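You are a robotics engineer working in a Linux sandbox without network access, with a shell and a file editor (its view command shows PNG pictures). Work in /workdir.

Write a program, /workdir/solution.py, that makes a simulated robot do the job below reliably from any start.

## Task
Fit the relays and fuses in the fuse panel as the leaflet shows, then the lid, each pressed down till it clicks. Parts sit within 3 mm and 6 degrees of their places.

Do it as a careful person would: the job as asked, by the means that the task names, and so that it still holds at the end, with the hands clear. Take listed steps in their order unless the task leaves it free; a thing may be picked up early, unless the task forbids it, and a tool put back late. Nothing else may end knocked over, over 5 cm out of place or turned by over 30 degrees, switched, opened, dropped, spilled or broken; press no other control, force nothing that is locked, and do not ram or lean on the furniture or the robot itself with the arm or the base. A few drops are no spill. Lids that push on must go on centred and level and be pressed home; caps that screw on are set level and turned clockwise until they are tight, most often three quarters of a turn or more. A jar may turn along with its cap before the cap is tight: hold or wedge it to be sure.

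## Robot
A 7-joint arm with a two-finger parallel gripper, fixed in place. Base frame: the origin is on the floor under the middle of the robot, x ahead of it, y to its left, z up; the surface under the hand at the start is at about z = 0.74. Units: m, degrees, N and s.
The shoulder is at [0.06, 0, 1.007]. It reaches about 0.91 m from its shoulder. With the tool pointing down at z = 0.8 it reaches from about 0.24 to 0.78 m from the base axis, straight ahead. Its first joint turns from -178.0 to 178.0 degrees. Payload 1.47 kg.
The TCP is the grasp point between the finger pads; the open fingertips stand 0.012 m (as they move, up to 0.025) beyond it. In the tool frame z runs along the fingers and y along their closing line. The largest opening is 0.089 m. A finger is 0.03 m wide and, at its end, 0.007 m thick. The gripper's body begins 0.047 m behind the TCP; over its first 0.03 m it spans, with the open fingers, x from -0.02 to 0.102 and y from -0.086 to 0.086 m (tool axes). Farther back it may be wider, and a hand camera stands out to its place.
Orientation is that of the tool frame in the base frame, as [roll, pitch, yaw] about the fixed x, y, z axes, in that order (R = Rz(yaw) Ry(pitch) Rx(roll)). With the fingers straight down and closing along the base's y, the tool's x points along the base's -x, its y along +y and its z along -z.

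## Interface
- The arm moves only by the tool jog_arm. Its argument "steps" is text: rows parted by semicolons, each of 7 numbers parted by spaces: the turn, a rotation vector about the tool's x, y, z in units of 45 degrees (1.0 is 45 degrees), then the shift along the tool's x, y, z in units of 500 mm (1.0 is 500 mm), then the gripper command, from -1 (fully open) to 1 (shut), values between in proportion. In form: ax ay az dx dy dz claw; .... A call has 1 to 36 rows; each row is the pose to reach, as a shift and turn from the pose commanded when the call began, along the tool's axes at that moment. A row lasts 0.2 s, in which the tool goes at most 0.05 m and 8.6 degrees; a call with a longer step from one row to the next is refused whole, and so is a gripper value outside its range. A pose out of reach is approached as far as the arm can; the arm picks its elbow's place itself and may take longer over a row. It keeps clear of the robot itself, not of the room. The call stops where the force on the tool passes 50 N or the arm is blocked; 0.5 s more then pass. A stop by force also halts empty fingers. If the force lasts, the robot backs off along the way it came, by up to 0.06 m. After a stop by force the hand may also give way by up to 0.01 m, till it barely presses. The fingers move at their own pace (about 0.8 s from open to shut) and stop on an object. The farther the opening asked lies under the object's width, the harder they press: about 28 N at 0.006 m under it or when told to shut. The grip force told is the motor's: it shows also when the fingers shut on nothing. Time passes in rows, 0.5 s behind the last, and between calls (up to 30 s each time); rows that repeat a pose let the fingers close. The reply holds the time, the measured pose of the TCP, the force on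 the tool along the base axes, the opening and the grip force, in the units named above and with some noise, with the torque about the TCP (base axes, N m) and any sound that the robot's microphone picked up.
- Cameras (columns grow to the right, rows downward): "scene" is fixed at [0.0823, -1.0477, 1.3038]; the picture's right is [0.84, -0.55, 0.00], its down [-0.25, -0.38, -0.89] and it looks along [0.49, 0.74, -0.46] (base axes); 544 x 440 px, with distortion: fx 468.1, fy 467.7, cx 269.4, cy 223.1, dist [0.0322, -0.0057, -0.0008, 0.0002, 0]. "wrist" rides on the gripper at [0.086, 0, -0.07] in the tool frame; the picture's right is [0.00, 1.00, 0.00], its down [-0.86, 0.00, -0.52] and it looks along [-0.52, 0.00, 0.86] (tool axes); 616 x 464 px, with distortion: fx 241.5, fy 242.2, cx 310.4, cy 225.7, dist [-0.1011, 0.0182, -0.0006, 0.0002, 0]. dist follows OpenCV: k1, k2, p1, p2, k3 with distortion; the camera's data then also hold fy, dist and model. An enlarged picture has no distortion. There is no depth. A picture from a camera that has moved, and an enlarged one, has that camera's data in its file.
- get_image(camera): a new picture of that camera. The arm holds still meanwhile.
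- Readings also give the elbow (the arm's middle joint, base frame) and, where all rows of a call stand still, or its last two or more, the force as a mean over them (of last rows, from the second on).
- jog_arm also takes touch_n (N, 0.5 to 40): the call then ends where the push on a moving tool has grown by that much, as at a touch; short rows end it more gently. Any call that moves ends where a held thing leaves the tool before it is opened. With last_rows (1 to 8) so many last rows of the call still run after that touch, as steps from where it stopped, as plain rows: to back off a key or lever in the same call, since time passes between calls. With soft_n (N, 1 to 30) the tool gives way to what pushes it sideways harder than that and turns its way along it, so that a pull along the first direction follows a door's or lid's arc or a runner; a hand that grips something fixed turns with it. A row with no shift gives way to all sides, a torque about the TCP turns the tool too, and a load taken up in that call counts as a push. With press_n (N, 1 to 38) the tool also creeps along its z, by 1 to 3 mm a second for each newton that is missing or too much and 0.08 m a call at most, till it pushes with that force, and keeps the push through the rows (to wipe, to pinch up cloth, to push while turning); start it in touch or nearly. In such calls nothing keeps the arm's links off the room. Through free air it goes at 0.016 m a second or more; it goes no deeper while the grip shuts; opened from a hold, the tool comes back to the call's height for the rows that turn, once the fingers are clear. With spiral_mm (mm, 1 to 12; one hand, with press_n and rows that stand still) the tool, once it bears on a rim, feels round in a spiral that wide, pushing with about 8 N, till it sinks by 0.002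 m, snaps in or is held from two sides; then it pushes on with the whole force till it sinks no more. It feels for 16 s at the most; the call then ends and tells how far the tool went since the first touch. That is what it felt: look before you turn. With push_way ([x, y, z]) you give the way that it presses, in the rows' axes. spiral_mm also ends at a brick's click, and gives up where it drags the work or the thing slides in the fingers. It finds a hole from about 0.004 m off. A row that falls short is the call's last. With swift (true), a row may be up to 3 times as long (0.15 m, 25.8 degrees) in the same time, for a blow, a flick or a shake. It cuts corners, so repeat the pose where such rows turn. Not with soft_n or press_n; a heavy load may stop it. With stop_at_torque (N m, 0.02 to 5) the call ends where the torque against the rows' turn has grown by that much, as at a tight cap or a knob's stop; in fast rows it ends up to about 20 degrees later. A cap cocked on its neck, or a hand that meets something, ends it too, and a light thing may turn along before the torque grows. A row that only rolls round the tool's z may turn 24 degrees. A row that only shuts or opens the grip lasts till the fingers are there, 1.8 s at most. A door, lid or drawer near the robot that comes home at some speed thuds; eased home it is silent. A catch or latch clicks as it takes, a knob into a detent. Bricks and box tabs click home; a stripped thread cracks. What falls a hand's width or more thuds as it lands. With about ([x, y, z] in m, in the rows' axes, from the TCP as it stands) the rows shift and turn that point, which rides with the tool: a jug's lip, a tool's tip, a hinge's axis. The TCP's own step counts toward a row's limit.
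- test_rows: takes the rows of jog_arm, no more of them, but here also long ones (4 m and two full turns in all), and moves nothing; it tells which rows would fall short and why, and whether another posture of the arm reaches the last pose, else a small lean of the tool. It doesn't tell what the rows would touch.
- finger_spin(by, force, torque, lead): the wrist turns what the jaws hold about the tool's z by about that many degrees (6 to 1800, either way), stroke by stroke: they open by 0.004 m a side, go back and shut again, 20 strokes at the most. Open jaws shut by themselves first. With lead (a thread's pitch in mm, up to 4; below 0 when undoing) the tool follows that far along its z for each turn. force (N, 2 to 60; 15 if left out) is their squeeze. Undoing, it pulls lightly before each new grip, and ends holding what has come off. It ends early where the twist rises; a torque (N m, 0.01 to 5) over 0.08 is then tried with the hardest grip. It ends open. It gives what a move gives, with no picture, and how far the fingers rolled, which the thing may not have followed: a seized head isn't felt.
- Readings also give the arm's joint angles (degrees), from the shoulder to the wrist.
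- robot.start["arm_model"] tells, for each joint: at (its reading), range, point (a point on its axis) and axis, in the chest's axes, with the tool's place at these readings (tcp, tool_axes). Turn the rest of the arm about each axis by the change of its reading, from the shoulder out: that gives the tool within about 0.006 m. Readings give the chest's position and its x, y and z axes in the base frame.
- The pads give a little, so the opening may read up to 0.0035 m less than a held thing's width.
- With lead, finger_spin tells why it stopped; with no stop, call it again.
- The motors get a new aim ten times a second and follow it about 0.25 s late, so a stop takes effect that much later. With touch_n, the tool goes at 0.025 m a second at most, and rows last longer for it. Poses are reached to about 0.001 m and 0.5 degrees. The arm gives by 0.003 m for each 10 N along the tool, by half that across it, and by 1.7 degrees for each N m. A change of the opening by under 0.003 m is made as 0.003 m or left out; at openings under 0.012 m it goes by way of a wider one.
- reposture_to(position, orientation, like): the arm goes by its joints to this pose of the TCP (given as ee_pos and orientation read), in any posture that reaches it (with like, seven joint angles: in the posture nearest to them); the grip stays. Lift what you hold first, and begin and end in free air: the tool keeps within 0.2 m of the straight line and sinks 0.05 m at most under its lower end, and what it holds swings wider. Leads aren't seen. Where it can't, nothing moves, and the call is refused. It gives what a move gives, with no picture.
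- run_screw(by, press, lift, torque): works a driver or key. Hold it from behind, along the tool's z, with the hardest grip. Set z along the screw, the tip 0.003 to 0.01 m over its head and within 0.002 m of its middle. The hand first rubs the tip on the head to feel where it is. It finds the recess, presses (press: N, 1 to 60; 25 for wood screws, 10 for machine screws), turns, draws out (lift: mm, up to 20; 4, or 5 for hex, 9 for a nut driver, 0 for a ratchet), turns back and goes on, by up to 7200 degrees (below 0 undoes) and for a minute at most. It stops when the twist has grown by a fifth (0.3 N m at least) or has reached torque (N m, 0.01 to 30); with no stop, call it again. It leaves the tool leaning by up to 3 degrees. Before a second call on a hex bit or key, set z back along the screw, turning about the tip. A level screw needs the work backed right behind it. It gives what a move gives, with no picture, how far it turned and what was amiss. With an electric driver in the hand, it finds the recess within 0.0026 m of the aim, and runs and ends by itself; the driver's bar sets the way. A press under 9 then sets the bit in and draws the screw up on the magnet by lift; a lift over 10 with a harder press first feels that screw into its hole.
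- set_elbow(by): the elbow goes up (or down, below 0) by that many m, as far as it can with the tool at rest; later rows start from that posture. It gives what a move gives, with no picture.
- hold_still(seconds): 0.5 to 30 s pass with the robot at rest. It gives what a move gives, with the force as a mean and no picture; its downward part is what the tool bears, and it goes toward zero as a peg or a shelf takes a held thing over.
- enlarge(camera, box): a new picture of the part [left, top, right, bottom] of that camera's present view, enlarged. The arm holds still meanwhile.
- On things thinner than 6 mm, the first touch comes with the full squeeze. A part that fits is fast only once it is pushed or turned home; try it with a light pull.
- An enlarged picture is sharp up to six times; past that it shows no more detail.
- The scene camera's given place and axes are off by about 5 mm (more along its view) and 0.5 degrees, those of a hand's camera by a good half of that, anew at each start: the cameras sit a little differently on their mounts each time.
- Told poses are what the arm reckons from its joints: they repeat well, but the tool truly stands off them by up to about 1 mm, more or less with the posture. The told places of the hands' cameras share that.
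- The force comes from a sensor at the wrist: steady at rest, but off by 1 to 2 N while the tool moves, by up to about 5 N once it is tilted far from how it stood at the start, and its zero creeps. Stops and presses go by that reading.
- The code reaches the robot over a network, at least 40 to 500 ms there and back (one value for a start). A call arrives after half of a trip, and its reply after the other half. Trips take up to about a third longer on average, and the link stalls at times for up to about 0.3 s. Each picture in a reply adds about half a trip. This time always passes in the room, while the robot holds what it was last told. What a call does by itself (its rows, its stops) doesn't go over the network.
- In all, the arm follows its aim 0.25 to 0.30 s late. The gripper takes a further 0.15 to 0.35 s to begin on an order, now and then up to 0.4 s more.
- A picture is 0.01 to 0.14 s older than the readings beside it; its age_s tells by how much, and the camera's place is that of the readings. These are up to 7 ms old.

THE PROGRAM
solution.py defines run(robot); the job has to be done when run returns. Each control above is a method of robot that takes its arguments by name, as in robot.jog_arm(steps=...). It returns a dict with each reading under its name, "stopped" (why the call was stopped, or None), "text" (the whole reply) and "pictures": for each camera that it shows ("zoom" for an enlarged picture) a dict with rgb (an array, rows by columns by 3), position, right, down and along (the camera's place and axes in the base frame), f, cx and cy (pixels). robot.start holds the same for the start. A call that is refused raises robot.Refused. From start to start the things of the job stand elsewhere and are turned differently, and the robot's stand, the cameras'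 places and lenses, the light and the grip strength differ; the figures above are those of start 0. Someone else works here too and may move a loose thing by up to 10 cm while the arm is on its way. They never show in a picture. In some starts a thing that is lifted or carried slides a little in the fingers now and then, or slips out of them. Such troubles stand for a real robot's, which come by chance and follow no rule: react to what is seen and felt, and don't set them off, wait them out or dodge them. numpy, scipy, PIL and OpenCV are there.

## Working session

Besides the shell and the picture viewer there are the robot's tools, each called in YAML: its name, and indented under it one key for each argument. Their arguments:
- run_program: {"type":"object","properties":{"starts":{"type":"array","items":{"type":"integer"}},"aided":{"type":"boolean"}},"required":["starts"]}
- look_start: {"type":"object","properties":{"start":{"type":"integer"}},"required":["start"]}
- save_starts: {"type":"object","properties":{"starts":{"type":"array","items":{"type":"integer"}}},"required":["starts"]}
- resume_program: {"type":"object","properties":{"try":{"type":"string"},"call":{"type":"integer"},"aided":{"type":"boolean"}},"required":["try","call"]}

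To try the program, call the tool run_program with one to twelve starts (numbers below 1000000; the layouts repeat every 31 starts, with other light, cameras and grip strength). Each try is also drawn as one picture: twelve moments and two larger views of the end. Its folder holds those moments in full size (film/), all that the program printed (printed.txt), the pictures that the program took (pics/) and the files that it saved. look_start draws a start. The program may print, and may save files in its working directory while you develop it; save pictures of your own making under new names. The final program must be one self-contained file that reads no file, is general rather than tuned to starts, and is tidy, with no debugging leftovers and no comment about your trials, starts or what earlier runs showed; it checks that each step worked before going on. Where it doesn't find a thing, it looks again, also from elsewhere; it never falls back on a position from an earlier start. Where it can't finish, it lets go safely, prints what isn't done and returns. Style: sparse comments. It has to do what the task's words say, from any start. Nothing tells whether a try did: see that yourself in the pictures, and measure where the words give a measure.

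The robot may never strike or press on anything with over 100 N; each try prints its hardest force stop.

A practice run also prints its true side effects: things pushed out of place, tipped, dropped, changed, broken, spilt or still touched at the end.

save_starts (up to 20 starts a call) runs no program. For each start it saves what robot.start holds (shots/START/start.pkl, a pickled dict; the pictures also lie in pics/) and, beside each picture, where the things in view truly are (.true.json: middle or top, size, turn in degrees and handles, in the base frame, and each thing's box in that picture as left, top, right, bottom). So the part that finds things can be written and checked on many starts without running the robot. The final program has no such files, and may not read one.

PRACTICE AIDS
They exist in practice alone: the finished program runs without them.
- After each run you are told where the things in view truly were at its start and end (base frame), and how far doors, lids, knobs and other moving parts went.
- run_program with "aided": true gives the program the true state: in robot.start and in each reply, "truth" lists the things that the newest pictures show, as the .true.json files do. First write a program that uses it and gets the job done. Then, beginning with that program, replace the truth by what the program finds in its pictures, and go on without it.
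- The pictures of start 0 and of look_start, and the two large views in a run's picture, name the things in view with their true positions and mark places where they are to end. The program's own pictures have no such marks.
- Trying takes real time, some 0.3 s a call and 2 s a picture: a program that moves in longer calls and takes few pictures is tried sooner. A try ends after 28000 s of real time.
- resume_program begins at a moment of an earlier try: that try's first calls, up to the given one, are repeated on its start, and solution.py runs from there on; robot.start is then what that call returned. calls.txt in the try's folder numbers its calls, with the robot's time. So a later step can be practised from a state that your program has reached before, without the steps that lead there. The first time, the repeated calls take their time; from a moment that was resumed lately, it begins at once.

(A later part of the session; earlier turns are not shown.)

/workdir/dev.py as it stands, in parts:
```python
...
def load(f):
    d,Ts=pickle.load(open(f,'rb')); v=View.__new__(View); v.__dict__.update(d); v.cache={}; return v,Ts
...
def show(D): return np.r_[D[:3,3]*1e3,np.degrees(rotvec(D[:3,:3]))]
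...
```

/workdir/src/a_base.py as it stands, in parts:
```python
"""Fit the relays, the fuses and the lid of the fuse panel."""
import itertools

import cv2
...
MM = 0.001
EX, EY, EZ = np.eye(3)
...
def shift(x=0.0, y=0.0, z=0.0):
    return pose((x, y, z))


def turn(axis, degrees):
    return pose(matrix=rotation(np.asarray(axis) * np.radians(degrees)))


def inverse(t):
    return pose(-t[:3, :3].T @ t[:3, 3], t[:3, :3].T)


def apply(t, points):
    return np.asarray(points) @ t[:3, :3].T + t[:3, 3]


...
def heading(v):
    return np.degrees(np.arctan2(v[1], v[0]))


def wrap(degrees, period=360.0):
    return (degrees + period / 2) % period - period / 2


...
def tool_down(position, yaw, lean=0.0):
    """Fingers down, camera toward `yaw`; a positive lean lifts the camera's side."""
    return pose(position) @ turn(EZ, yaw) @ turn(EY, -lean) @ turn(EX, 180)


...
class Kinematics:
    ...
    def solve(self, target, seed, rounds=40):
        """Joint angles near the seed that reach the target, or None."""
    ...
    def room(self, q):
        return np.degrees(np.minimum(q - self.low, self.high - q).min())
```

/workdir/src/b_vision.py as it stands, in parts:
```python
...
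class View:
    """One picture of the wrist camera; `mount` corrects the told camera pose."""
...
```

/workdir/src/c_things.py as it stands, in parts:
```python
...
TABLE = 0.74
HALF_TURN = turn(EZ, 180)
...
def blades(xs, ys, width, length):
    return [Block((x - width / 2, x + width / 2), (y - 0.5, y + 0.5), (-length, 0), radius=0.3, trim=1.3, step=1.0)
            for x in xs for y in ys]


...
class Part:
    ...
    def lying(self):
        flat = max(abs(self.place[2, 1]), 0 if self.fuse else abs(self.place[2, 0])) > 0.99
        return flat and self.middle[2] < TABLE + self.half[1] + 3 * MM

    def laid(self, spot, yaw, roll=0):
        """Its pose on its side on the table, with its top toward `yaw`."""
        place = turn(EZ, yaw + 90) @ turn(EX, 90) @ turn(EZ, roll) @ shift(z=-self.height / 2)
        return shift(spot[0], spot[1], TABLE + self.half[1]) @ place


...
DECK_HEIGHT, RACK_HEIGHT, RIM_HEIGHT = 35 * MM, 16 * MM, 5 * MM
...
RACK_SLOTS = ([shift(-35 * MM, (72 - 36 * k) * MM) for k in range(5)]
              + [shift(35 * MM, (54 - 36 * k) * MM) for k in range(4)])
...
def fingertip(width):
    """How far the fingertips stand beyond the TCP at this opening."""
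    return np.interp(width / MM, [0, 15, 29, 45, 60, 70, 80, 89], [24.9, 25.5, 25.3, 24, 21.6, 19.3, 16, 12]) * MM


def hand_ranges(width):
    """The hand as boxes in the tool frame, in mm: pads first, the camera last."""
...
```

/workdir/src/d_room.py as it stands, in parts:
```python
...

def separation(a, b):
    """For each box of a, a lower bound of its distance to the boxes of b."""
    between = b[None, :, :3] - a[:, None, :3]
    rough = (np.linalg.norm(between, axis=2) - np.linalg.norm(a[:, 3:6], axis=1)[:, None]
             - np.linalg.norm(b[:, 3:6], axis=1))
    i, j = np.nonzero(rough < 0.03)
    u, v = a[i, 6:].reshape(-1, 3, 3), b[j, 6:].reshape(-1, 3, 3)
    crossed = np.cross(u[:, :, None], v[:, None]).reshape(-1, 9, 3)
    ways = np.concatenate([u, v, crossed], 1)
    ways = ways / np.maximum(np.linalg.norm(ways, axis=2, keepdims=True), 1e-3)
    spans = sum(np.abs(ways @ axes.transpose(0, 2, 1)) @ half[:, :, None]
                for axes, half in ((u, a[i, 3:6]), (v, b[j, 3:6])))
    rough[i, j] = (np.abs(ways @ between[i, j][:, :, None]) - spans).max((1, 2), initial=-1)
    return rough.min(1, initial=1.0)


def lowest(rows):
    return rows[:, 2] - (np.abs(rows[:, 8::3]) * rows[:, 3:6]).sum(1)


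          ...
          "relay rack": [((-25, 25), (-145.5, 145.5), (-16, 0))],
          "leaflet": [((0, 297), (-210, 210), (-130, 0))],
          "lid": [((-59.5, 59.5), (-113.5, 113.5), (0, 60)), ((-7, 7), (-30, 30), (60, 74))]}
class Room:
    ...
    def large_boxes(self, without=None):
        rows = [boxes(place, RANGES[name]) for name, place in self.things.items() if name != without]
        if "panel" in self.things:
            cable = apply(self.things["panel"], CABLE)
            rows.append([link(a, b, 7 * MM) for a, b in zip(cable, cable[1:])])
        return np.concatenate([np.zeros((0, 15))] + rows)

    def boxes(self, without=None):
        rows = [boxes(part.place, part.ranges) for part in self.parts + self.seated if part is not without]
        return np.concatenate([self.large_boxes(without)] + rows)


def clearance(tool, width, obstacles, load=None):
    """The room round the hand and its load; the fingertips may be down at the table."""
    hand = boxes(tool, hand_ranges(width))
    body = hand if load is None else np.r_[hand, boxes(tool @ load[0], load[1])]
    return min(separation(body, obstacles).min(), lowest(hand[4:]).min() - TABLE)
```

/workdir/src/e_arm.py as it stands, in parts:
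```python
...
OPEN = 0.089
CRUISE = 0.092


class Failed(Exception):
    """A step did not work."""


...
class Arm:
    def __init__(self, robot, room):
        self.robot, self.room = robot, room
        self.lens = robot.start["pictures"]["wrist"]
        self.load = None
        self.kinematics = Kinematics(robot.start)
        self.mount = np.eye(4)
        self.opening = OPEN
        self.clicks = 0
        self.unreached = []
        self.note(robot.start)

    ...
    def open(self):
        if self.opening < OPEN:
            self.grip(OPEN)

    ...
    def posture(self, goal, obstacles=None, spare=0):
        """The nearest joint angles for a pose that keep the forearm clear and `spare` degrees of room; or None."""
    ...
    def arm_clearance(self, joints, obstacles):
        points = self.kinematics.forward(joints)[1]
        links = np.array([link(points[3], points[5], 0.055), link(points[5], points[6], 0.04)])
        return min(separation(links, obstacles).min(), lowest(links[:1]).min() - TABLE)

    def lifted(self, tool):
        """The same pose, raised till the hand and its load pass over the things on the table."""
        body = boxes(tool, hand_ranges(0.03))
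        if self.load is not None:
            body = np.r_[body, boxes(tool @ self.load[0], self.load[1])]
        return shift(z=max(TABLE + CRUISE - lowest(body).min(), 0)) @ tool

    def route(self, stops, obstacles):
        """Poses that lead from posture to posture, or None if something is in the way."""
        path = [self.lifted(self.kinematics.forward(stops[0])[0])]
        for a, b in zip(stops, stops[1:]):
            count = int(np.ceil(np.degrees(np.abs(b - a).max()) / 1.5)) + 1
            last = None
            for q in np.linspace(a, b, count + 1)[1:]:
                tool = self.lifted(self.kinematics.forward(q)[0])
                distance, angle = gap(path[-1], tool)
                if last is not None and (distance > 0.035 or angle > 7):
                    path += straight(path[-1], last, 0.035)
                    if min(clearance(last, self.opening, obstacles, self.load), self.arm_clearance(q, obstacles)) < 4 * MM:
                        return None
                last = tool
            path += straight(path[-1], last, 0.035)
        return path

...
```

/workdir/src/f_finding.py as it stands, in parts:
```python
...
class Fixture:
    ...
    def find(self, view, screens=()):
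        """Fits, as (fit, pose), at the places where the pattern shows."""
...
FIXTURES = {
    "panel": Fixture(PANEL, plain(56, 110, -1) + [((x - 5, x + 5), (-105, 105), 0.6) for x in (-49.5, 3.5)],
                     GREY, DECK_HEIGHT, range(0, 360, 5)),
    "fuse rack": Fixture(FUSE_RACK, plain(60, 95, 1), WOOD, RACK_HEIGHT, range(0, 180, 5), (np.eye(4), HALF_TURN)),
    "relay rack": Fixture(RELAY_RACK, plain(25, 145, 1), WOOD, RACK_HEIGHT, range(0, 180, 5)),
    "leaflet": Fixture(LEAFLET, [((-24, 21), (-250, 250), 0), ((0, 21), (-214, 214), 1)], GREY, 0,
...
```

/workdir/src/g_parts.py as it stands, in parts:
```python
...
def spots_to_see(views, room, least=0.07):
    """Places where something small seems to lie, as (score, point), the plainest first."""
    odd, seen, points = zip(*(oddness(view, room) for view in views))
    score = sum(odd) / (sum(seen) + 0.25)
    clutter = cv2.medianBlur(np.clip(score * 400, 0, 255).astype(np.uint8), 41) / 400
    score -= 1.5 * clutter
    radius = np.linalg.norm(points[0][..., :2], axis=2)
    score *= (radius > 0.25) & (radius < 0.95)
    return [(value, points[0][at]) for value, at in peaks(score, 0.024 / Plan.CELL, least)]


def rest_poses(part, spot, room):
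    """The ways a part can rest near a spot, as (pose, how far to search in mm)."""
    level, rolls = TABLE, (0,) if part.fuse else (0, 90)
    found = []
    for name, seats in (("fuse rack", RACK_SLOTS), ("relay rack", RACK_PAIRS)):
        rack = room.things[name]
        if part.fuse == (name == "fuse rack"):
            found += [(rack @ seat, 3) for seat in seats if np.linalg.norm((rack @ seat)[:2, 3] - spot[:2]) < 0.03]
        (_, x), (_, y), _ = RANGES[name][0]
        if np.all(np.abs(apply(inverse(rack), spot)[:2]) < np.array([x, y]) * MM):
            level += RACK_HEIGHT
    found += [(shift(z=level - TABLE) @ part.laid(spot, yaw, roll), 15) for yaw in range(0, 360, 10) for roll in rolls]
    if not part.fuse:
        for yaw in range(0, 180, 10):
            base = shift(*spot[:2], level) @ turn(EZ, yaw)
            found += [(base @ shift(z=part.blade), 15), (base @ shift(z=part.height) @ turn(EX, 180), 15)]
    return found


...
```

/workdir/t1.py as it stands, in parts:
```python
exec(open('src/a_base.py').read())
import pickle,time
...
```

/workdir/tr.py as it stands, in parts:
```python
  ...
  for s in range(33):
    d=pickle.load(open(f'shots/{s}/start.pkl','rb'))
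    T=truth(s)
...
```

View /workdir/v/a.png

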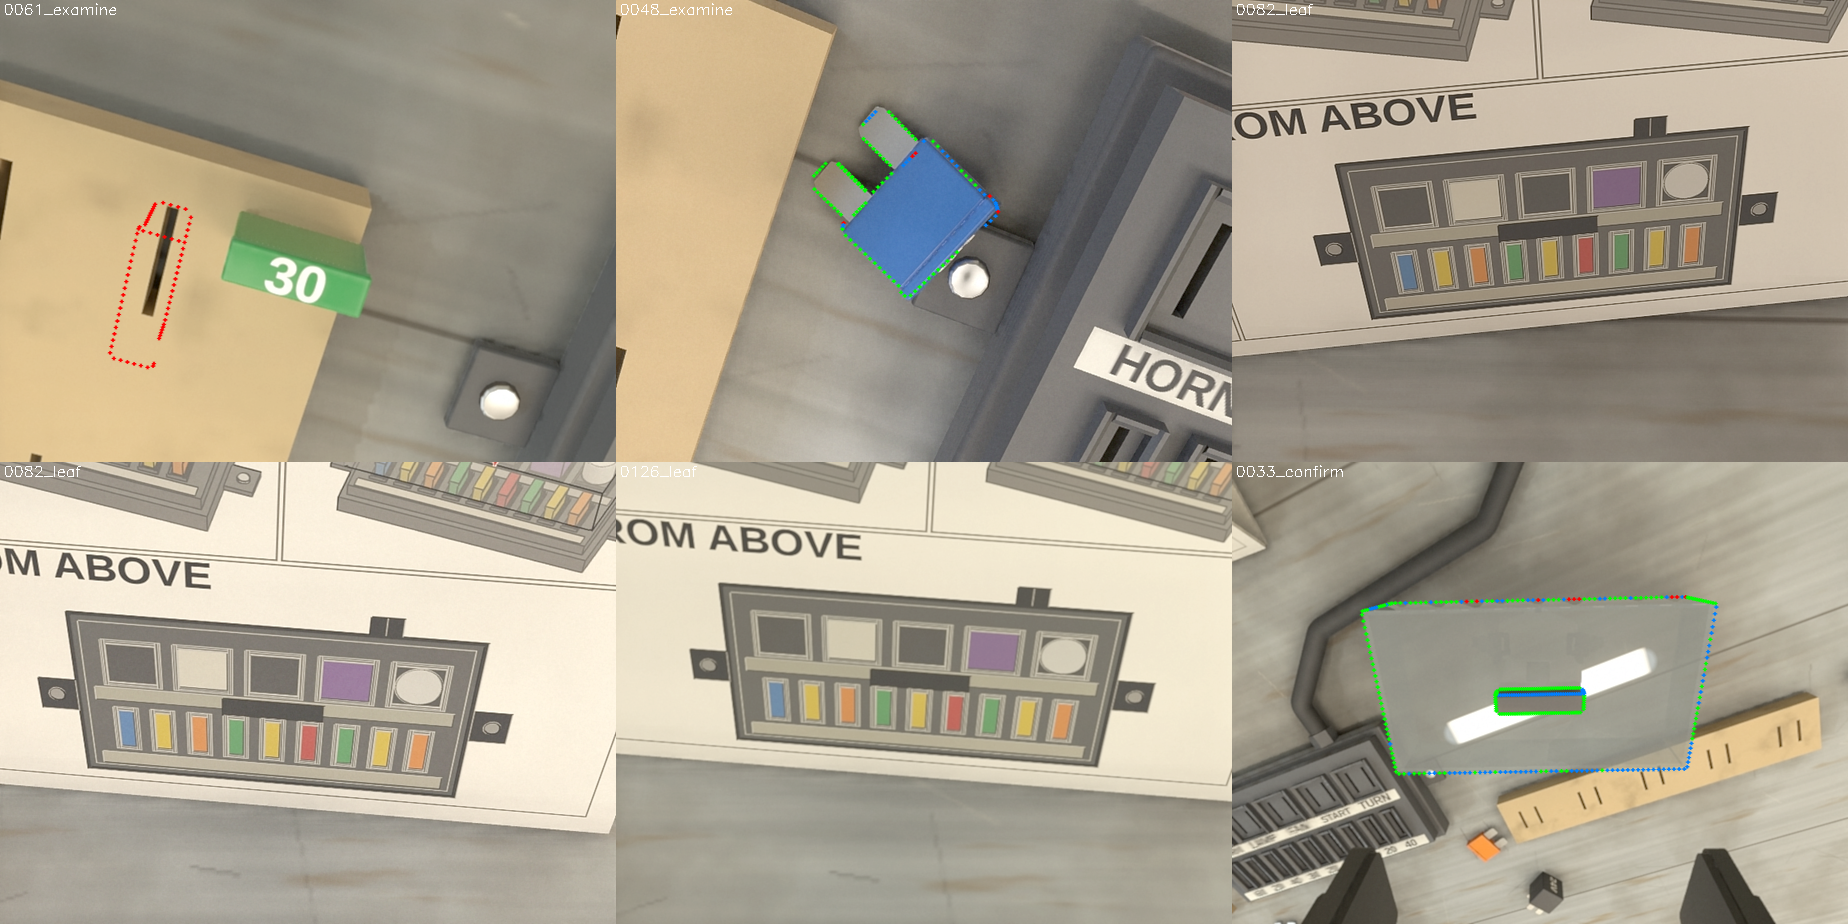

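```bash
cd /workdir
python3 - <<'E'
s=open('src/g_parts.py').read()
s=s.replace('''    if not part.fuse:
        for yaw in range(0, 180, 10):
            base = shift(*spot[:2], level) @ turn(EZ, yaw)
            found += [(base @ shift(z=part.blade), 15), (base @ shift(z=part.height) @ turn(EX, 180), 15)]
''','''    stances = [shift(z=part.height) @ turn(EX, 180)]
    if not part.fuse:
        stances.append(shift(z=part.blade))
    elif level > TABLE:
        stances.append(np.eye(4))
    found += [(shift(*spot[:2], level) @ turn(EZ, yaw) @ stance, 15) for yaw in range(0, 180, 10) for stance in stances]
''')
s=s.replace('''    score *= (radius > 0.25) & (radius < 0.95)
''','''    x, y, _ = np.abs(np.moveaxis(apply(inverse(room.things["panel"]), points[0]), -1, 0))
    score *= (radius > 0.25) * (radius < 0.95) * np.where((x < 0.34) & (y < 0.64), 1, 0.5)
''')
open('src/g_parts.py','w').write(s)

s=open('src/d_room.py').read()
s+='''

def lifted(tool, load=None):
    """The same pose, raised till the hand and its load pass over the things on the table."""
    body = boxes(tool, hand_ranges(0.03))
    if load is not None:
        body = np.r_[body, boxes(tool @ load[0], load[1])]
    return shift(z=max(TABLE + CRUISE - lowest(body).min(), 0)) @ tool
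'''
s=s.replace("-- room\n\n","-- room\n\nCRUISE = 0.092\n\n\n")
s=s.replace('"leaflet": [((0, 297), (-210, 210), (-130, 0))]','"leaflet": [((-5, 302), (-215, 215), (-130, 4))]')
open('src/d_room.py','w').write(s)

s=open('src/e_arm.py').read()
i=s.index('    def lifted(self'); j=s.index('    def route')
s=s[:i]+'''    def lifted(self, tool):
        return lifted(tool, self.load)

'''+s[j:]
s=s.replace("CRUISE = 0.092\n","")
open('src/e_arm.py','w').write(s)
E
cat > src/i_plans.py <<'E'


# ---------------------------------------------------------------- planning

TILT = -23.0
RELEASE = 8 * MM


class Grip:
    """Where the tool goes to take a thing, how wide that is there, and how far the fingers open."""

    def __init__(self, tool, span, opening, widest=None):
        self.tool, self.span, self.opening, self.widest = tool, span, opening, widest or span

    @property
    def depth(self):
        """The height of the fingertips' lowest edge once they have closed."""
        return lowest(boxes(self.tool, hand_ranges(self.span)[:2])).min()


def edge_pose(edge, yaw, lean, span):
    """The tool pose at which the fingertips' lowest edge stands at a point."""
    return tool_down(edge, yaw, lean) @ shift(15 * MM if lean > 0 else -15 * MM, 0, -fingertip(span))


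def centred_pose(spot, yaw, lean, span):
    """The tool pose at which the pads close on what lies on a spot."""
    back = 15 * MM * (1 - abs(lean) / 45) * abs(1 - abs(lean) / 45) * (1 if lean > 0 else -1)
    return edge_pose(spot - back * turn(EZ, yaw)[:3, 0], yaw, lean, span)


def tilted_grips(part):
    """Slanting grips on a lying part that let the hand stand it up, as (cost, grip)."""
    axis, span = part.place[:3, 2], 2 * part.half[0]
    edge = np.r_[(part.place[:3, 3] + axis * (25 if part.fuse else 21) * MM)[:2], part.level]
    tool = edge_pose(edge, heading(axis), TILT, span)
    return [(0.2 * (14 - extra) + 0.3 * abs(aside), Grip(tool @ shift(y=aside * MM), span, span + extra * MM))
            for extra, aside in ((14, 0), (10, 0), (7, 0), (11, 2), (11, -2), (14, 4), (14, -4))]


def top_grips(part):
    """Grips from above on a standing part, closing along its slots, as (cost, grip)."""
    span = 26 * MM if part.kind == "flasher" else 2 * part.half[0]
    spot = part.place[:3, 3] + (8 * MM + fingertip(span)) * EZ
    yaws = [heading(part.place[:3, 1]) + half for half in (0, 180)]
    return [(0.02 * abs(wrap(yaw - heading(spot) + 45)) + 0.3 * (12 - extra),
             Grip(tool_down(spot, yaw), span, span + extra * MM)) for yaw in yaws for extra in (12, 7)]


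def any_grips(part):
    """All grips by which a part may be carried, as (cost, grip)."""
    corners = apply(part.place, part.corners)
    found = []
    for axis, span in enumerate((*2 * part.half, part.height + part.blade)):
        if abs(part.place[2, axis]) > 0.6:
            continue
        for side, skew in itertools.product((90, -90), (0, 12, -12, 24, -24, 36, -36)):
            yaw = heading(part.place[:3, axis]) + side + skew
            ahead, across = turn(EZ, yaw)[:3, :2].T
            extent = corners @ across
            middle = part.middle + across * ((extent.max() + extent.min()) / 2 - part.middle @ across)
            for lean, along, (extra, aside), up in itertools.product(
                    (0, 15, 30, 45, 57, -20, -40), (0, 5, -5, 10, -10), ((14, 0), (7, 0), (12, 3), (12, -3)),
                    (0, 3) if part.fuse else (0, 7, 13)):
                if part.fuse and (axis == 2 and (lean or up or along) or abs(lean) > 20 and abs(along) > 5):
                    continue
                spot = np.r_[(middle + MM * (along * ahead + aside * across))[:2], part.level + up * MM]
                cost = 0.25 * abs(skew) + 0.04 * abs(lean) + 0.3 * (abs(along) + abs(aside)) + 0.2 * (14 - extra)
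                cost += up * (1.0 if part.fuse else 0.15) + 2 * (axis == 2) + 0.005 * abs(wrap(yaw - heading(spot)))
                widest = np.ptp(extent)
                found.append((cost, Grip(centred_pose(spot, yaw, lean, span), span, widest + extra * MM, widest)))
    return found


def lid_grips(place):
    found = []
    for lean, quarter in itertools.product(range(0, 61, 6), range(4)):
        span = (60 if quarter % 2 == 0 else 14) * MM
        yaw = heading(place[:3, 0]) + 90 * quarter
        tool = centred_pose(apply(place, (0, 0, 62 * MM)), yaw, lean, span)
        found.append((0.1 * lean + 2 * (span > 0.03), Grip(tool, span, span + 20 * MM)))
    return found


class Planner:
    """Chooses grips and places that the arm reaches without touching anything else."""

    def __init__(self, arm, room):
        self.arm, self.room = arm, room

    def reaches(self, tool, obstacles, load=None, spare=7):
        top = self.arm.posture(lifted(tool, load), obstacles, spare)
        low = None if top is None else self.arm.kinematics.solve(tool, top)
        return (low is not None and self.arm.kinematics.room(low) > spare
                and self.arm.arm_clearance(low, obstacles) > 5 * MM)

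    def choose(self, grips, thing, least=1.0 * MM, then=lambda grip: True):
        """The cheapest grip that has room, is in reach and leads on; or None."""
        obstacles = self.room.boxes(thing)
        queue = [(cost, k, False) for k, (cost, _) in enumerate(grips)]
        heapq.heapify(queue)
        verdicts = {}
        while queue:
            cost, k, measured = heapq.heappop(queue)
            grip = grips[k][1]
            key = grip.tool[:3, :3].round(3).tobytes()
            if not verdicts.get(key, True):
                continue
            if not measured:
                free = min(clearance(grip.tool, width, obstacles) for width in (grip.opening, grip.span))
                if free >= least:
                    heapq.heappush(queue, (cost + 2 * max(5 - free / MM, 0), k, True))
            elif self.reaches(grip.tool, obstacles) and then(grip):
                return grip
            else:
                verdicts[key] = False
        return None

    def free_spots(self, part):
        """Places before the panel with room round them, the best first."""
        obstacles = self.room.boxes(part)
        ticks = itertools.product(np.arange(-0.28, -0.1, 0.025), np.arange(-0.5, 0.51, 0.025), [-DECK_HEIGHT])
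        spots = apply(self.room.things["panel"], list(ticks))
        probes = np.c_[spots, np.tile(np.r_[MM, MM, 0.03, np.eye(3).ravel()], (len(spots), 1))]
        free = separation(probes, obstacles, 0.1)
        radius = np.linalg.norm(spots[:, :2], axis=1)
        cost = -np.minimum(free, 0.085) + 0.3 * np.abs(radius - 0.5) + 0.03 * np.linalg.norm(spots - part.middle, axis=1)
        chosen = []
        for k in np.argsort(cost):
            if free[k] > 0.035 and all(np.linalg.norm(spots[k] - other) > 0.045 for other in chosen):
                chosen.append(spots[k])
        return chosen[:12]

    def place_for(self, part, held, width, places, grips):
        """The first of these poses at which a held part can be let go and taken again by one of `grips`."""
        obstacles = self.room.boxes(part)
        others = self.room.small_boxes(part)
        for free, spare in ((8 * MM, 15), (3 * MM, 7)):
            for place in places:
                tool = place @ inverse(held)
                if (min(clearance(tool, width + RELEASE, obstacles), separation(boxes(place, part.ranges), others).min()) > free
                        and self.reaches(tool, obstacles, (held, part.ranges), spare)
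                        and self.choose(grips(Part(part.kind, place)), part, free)):
                    return place
        return None

    def stand(self, part, held, width):
        """Where to stand a held part: a fuse in a slot of its rack, a relay on its blades."""
        if part.fuse:
            rack = self.room.things["fuse rack"]
            places = [rack @ RACK_SLOTS[k] @ half for k in (2, 1, 3, 6, 7, 0, 4, 5, 8) for half in (np.eye(4), HALF_TURN)]
            places.sort(key=lambda place: (place @ inverse(held))[1, 2] < 0)
        else:
            pointing = heading(held[2, :3])
            places = [shift(*spot[:2], TABLE + part.blade) @ turn(EZ, heading(spot) + swing - pointing)
                      for spot in self.free_spots(part) for swing in (75, -75, 100, -100, 50, -50)]
        return self.place_for(part, held, width, places, top_grips)

    def berth(self, part, held, width):
        """Where to lay a held part so that it can be stood up afterwards."""
        rolls = []
        for roll in range(0, 360, 180 if part.fuse else 90):
            tool = part.laid((0, 0), 0, roll) @ inverse(held)
            if abs(tool[2, 1]) < 0.4 and tool[2, 2] < -0.45 and tool[2, 0] > -0.75:
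                rolls.append((tool[2, 2], roll))
        if not rolls:
            return None
        places = [part.laid(spot, heading(spot) + swing, min(rolls)[1])
                  for spot in self.free_spots(part) for swing in (45, -45, 80, -80, 0, 110, -110)]
        return self.place_for(part, held, width, places, tilted_grips)

    def grip_for(self, part):
        """The grip for a part's next move and what to do by it: seat, stand or lay; or None."""
        def has(target):
            return lambda grip: target(part, inverse(grip.tool) @ part.place, grip.widest) is not None

        if part.upright:
            grip = self.choose(top_grips(part), part)
            if grip:
                return grip, "seat"
        if part.lying:
            grip = self.choose(tilted_grips(part), part, 2 * MM, has(self.stand))
            if grip:
                return grip, "stand"
        grip = self.choose(any_grips(part), part, then=has(self.berth))
        return grip and (grip, "lay")
E
python3 - <<'E'
s=open('src/a_base.py').read()
s=s.replace("import itertools\n","import heapq\nimport itertools\n")
open('src/a_base.py','w').write(s)
s=open('src/d_room.py').read()
s=s.replace('''def separation(a, b):
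    """For each box of a, a lower bound of its distance to the boxes of b."""''','''def separation(a, b, near=0.03):
    """For each box of a, a lower bound of its distance to the boxes of b; it is tight up to `near`."""''').replace("rough < 0.03","rough < near")
s=s.replace('''    def boxes(self, without=None):
        rows = [boxes(part.place, part.ranges) for part in self.parts + self.seated if part is not without]
        return np.concatenate([self.large_boxes(without)] + rows)
''','''    def small_boxes(self, without=None):
        rows = [boxes(part.place, part.ranges) for part in self.parts + self.seated if part is not without]
        return np.concatenate([np.zeros((0, 15))] + rows)

    def boxes(self, without=None):
        return np.r_[self.large_boxes(without), self.small_boxes(without)]
''')
open('src/d_room.py','w').write(s)
s=open('src/c_things.py').read()
s=s.replace('''        flat = max(abs(self.place[2, 1]), 0 if self.fuse else abs(self.place[2, 0])) > 0.99
        return flat and self.middle[2] < TABLE + self.half[1] + 3 * MM
''','''        return max(abs(self.place[2, 1]), 0 if self.fuse else abs(self.place[2, 0])) > 0.99

    @property
    def level(self):
        """How low the fingertips may go beside it."""
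        bottom = apply(self.place, self.corners[:8])[:, 2].min()
        return TABLE if bottom < TABLE + 3 * MM else bottom + 2 * MM
''')
open('src/c_things.py','w').write(s)
E
cat > t7.py <<'E'
from dev import *
from tr import truth
import time,os,sys
class Rb: pass
if not os.path.exists('panels.pkl'):
    Pn={}
    for s in range(31):
        d=pickle.load(open(f'shots/{s}/start.pkl','rb')); best=[]
        for cam in ('wrist','scene'):
            v=View(d['pictures'][cam],np.eye(4)); best+=FIXTURES['panel'].find(v)
        f,T=max(best,key=lambda f:f[0].evidence); Pn[s]=T; print(s,round(f.support,2),show(T)[[0,1,5]],end='; ')
    pickle.dump(Pn,open('panels.pkl','wb'))
E
python3 t7.py
```

```text
0 0.61 [ 598.53 -104.42   -0.8 ]; 1 0.54 [603.74   0.13  -0.04]; 2 0.5 [641.71 -92.72  -0.75]; 3 0.65 [600.57  -1.02   0.13]; 4 0.54 [602.42  49.33  -0.03]; 5 0.56 [ 602.23 -231.08   -0.03]; 6 0.5 [603.51  60.3    0.13]; 7 0.5 [592.52 -30.58  -0.56]; 8 0.56 [600.39  36.54  -0.  ]; 9 0.4 [603.28  18.54  -0.95]; 10 0.43 [597.07 -98.91  -0.12]; 11 0.39 [601.59 -56.8    0.02]; 12 0.5 [602.74  58.51  -0.05]; 13 0.56 [604.37 150.21  -0.62]; 14 0.75 [655.22   0.84   0.51]; 15 0.52 [653.01  26.34   0.03]; 16 0.48 [600.52  -2.65  -0.2 ]; 17 0.51 [601.32 -49.61   0.06]; 18 0.54 [589.49  30.15  -0.03]; 19 0.73 [606.03  52.49  -0.42]; 20 0.53 [601.25 -62.02  -0.19]; 21 0.46 [625.62  56.11   0.49]; 22 0.48 [ 603.49 -241.87   -0.12]; 23 0.52 [604.5   -2.17  -0.42]; 24 0.44 [599.24  46.03   0.76]; 25 0.65 [604.86 -52.04  -0.27]; 26 0.47 [658.54 -63.94   0.6 ]; 27 0.58 [603.71  40.1   -0.27]; 28 0.52 [591.   -42.28   0.21]; 29 0.46 [601.58 -31.58   0.22]; 30 0.52 [602.77  -4.22   0.26]; 
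```

```bash
cd /workdir && ls && wc -l src/*.py
```

```text
build.py
cal0.992.pkl
cal0.996.pkl
cal0.pkl
cal1.0.pkl
dev.py
ex2.py
ex3.py
ex4.py
ex5.py
ex6.py
ex7.py
ex8.py
explore.py
lg.sh
lib0.py
m1.py
m2.py
m3.py
m4.py
m5.py
m6.py
mont.py
panels.pkl
pics
rooms14.pkl
runs
shots
solution.py
src
start0
t1.py
t2.py
t3.py
t4.py
t5.py
t6.py
t7.py
tr.py
trace.py
v
  152 src/a_base.py
  321 src/b_vision.py
  116 src/c_things.py
   84 src/d_room.py
  206 src/e_arm.py
  139 src/f_finding.py
  130 src/g_parts.py
  169 src/h_eyes.py
  186 src/i_plans.py
  151 src/j_hands.py
 1654 total
```

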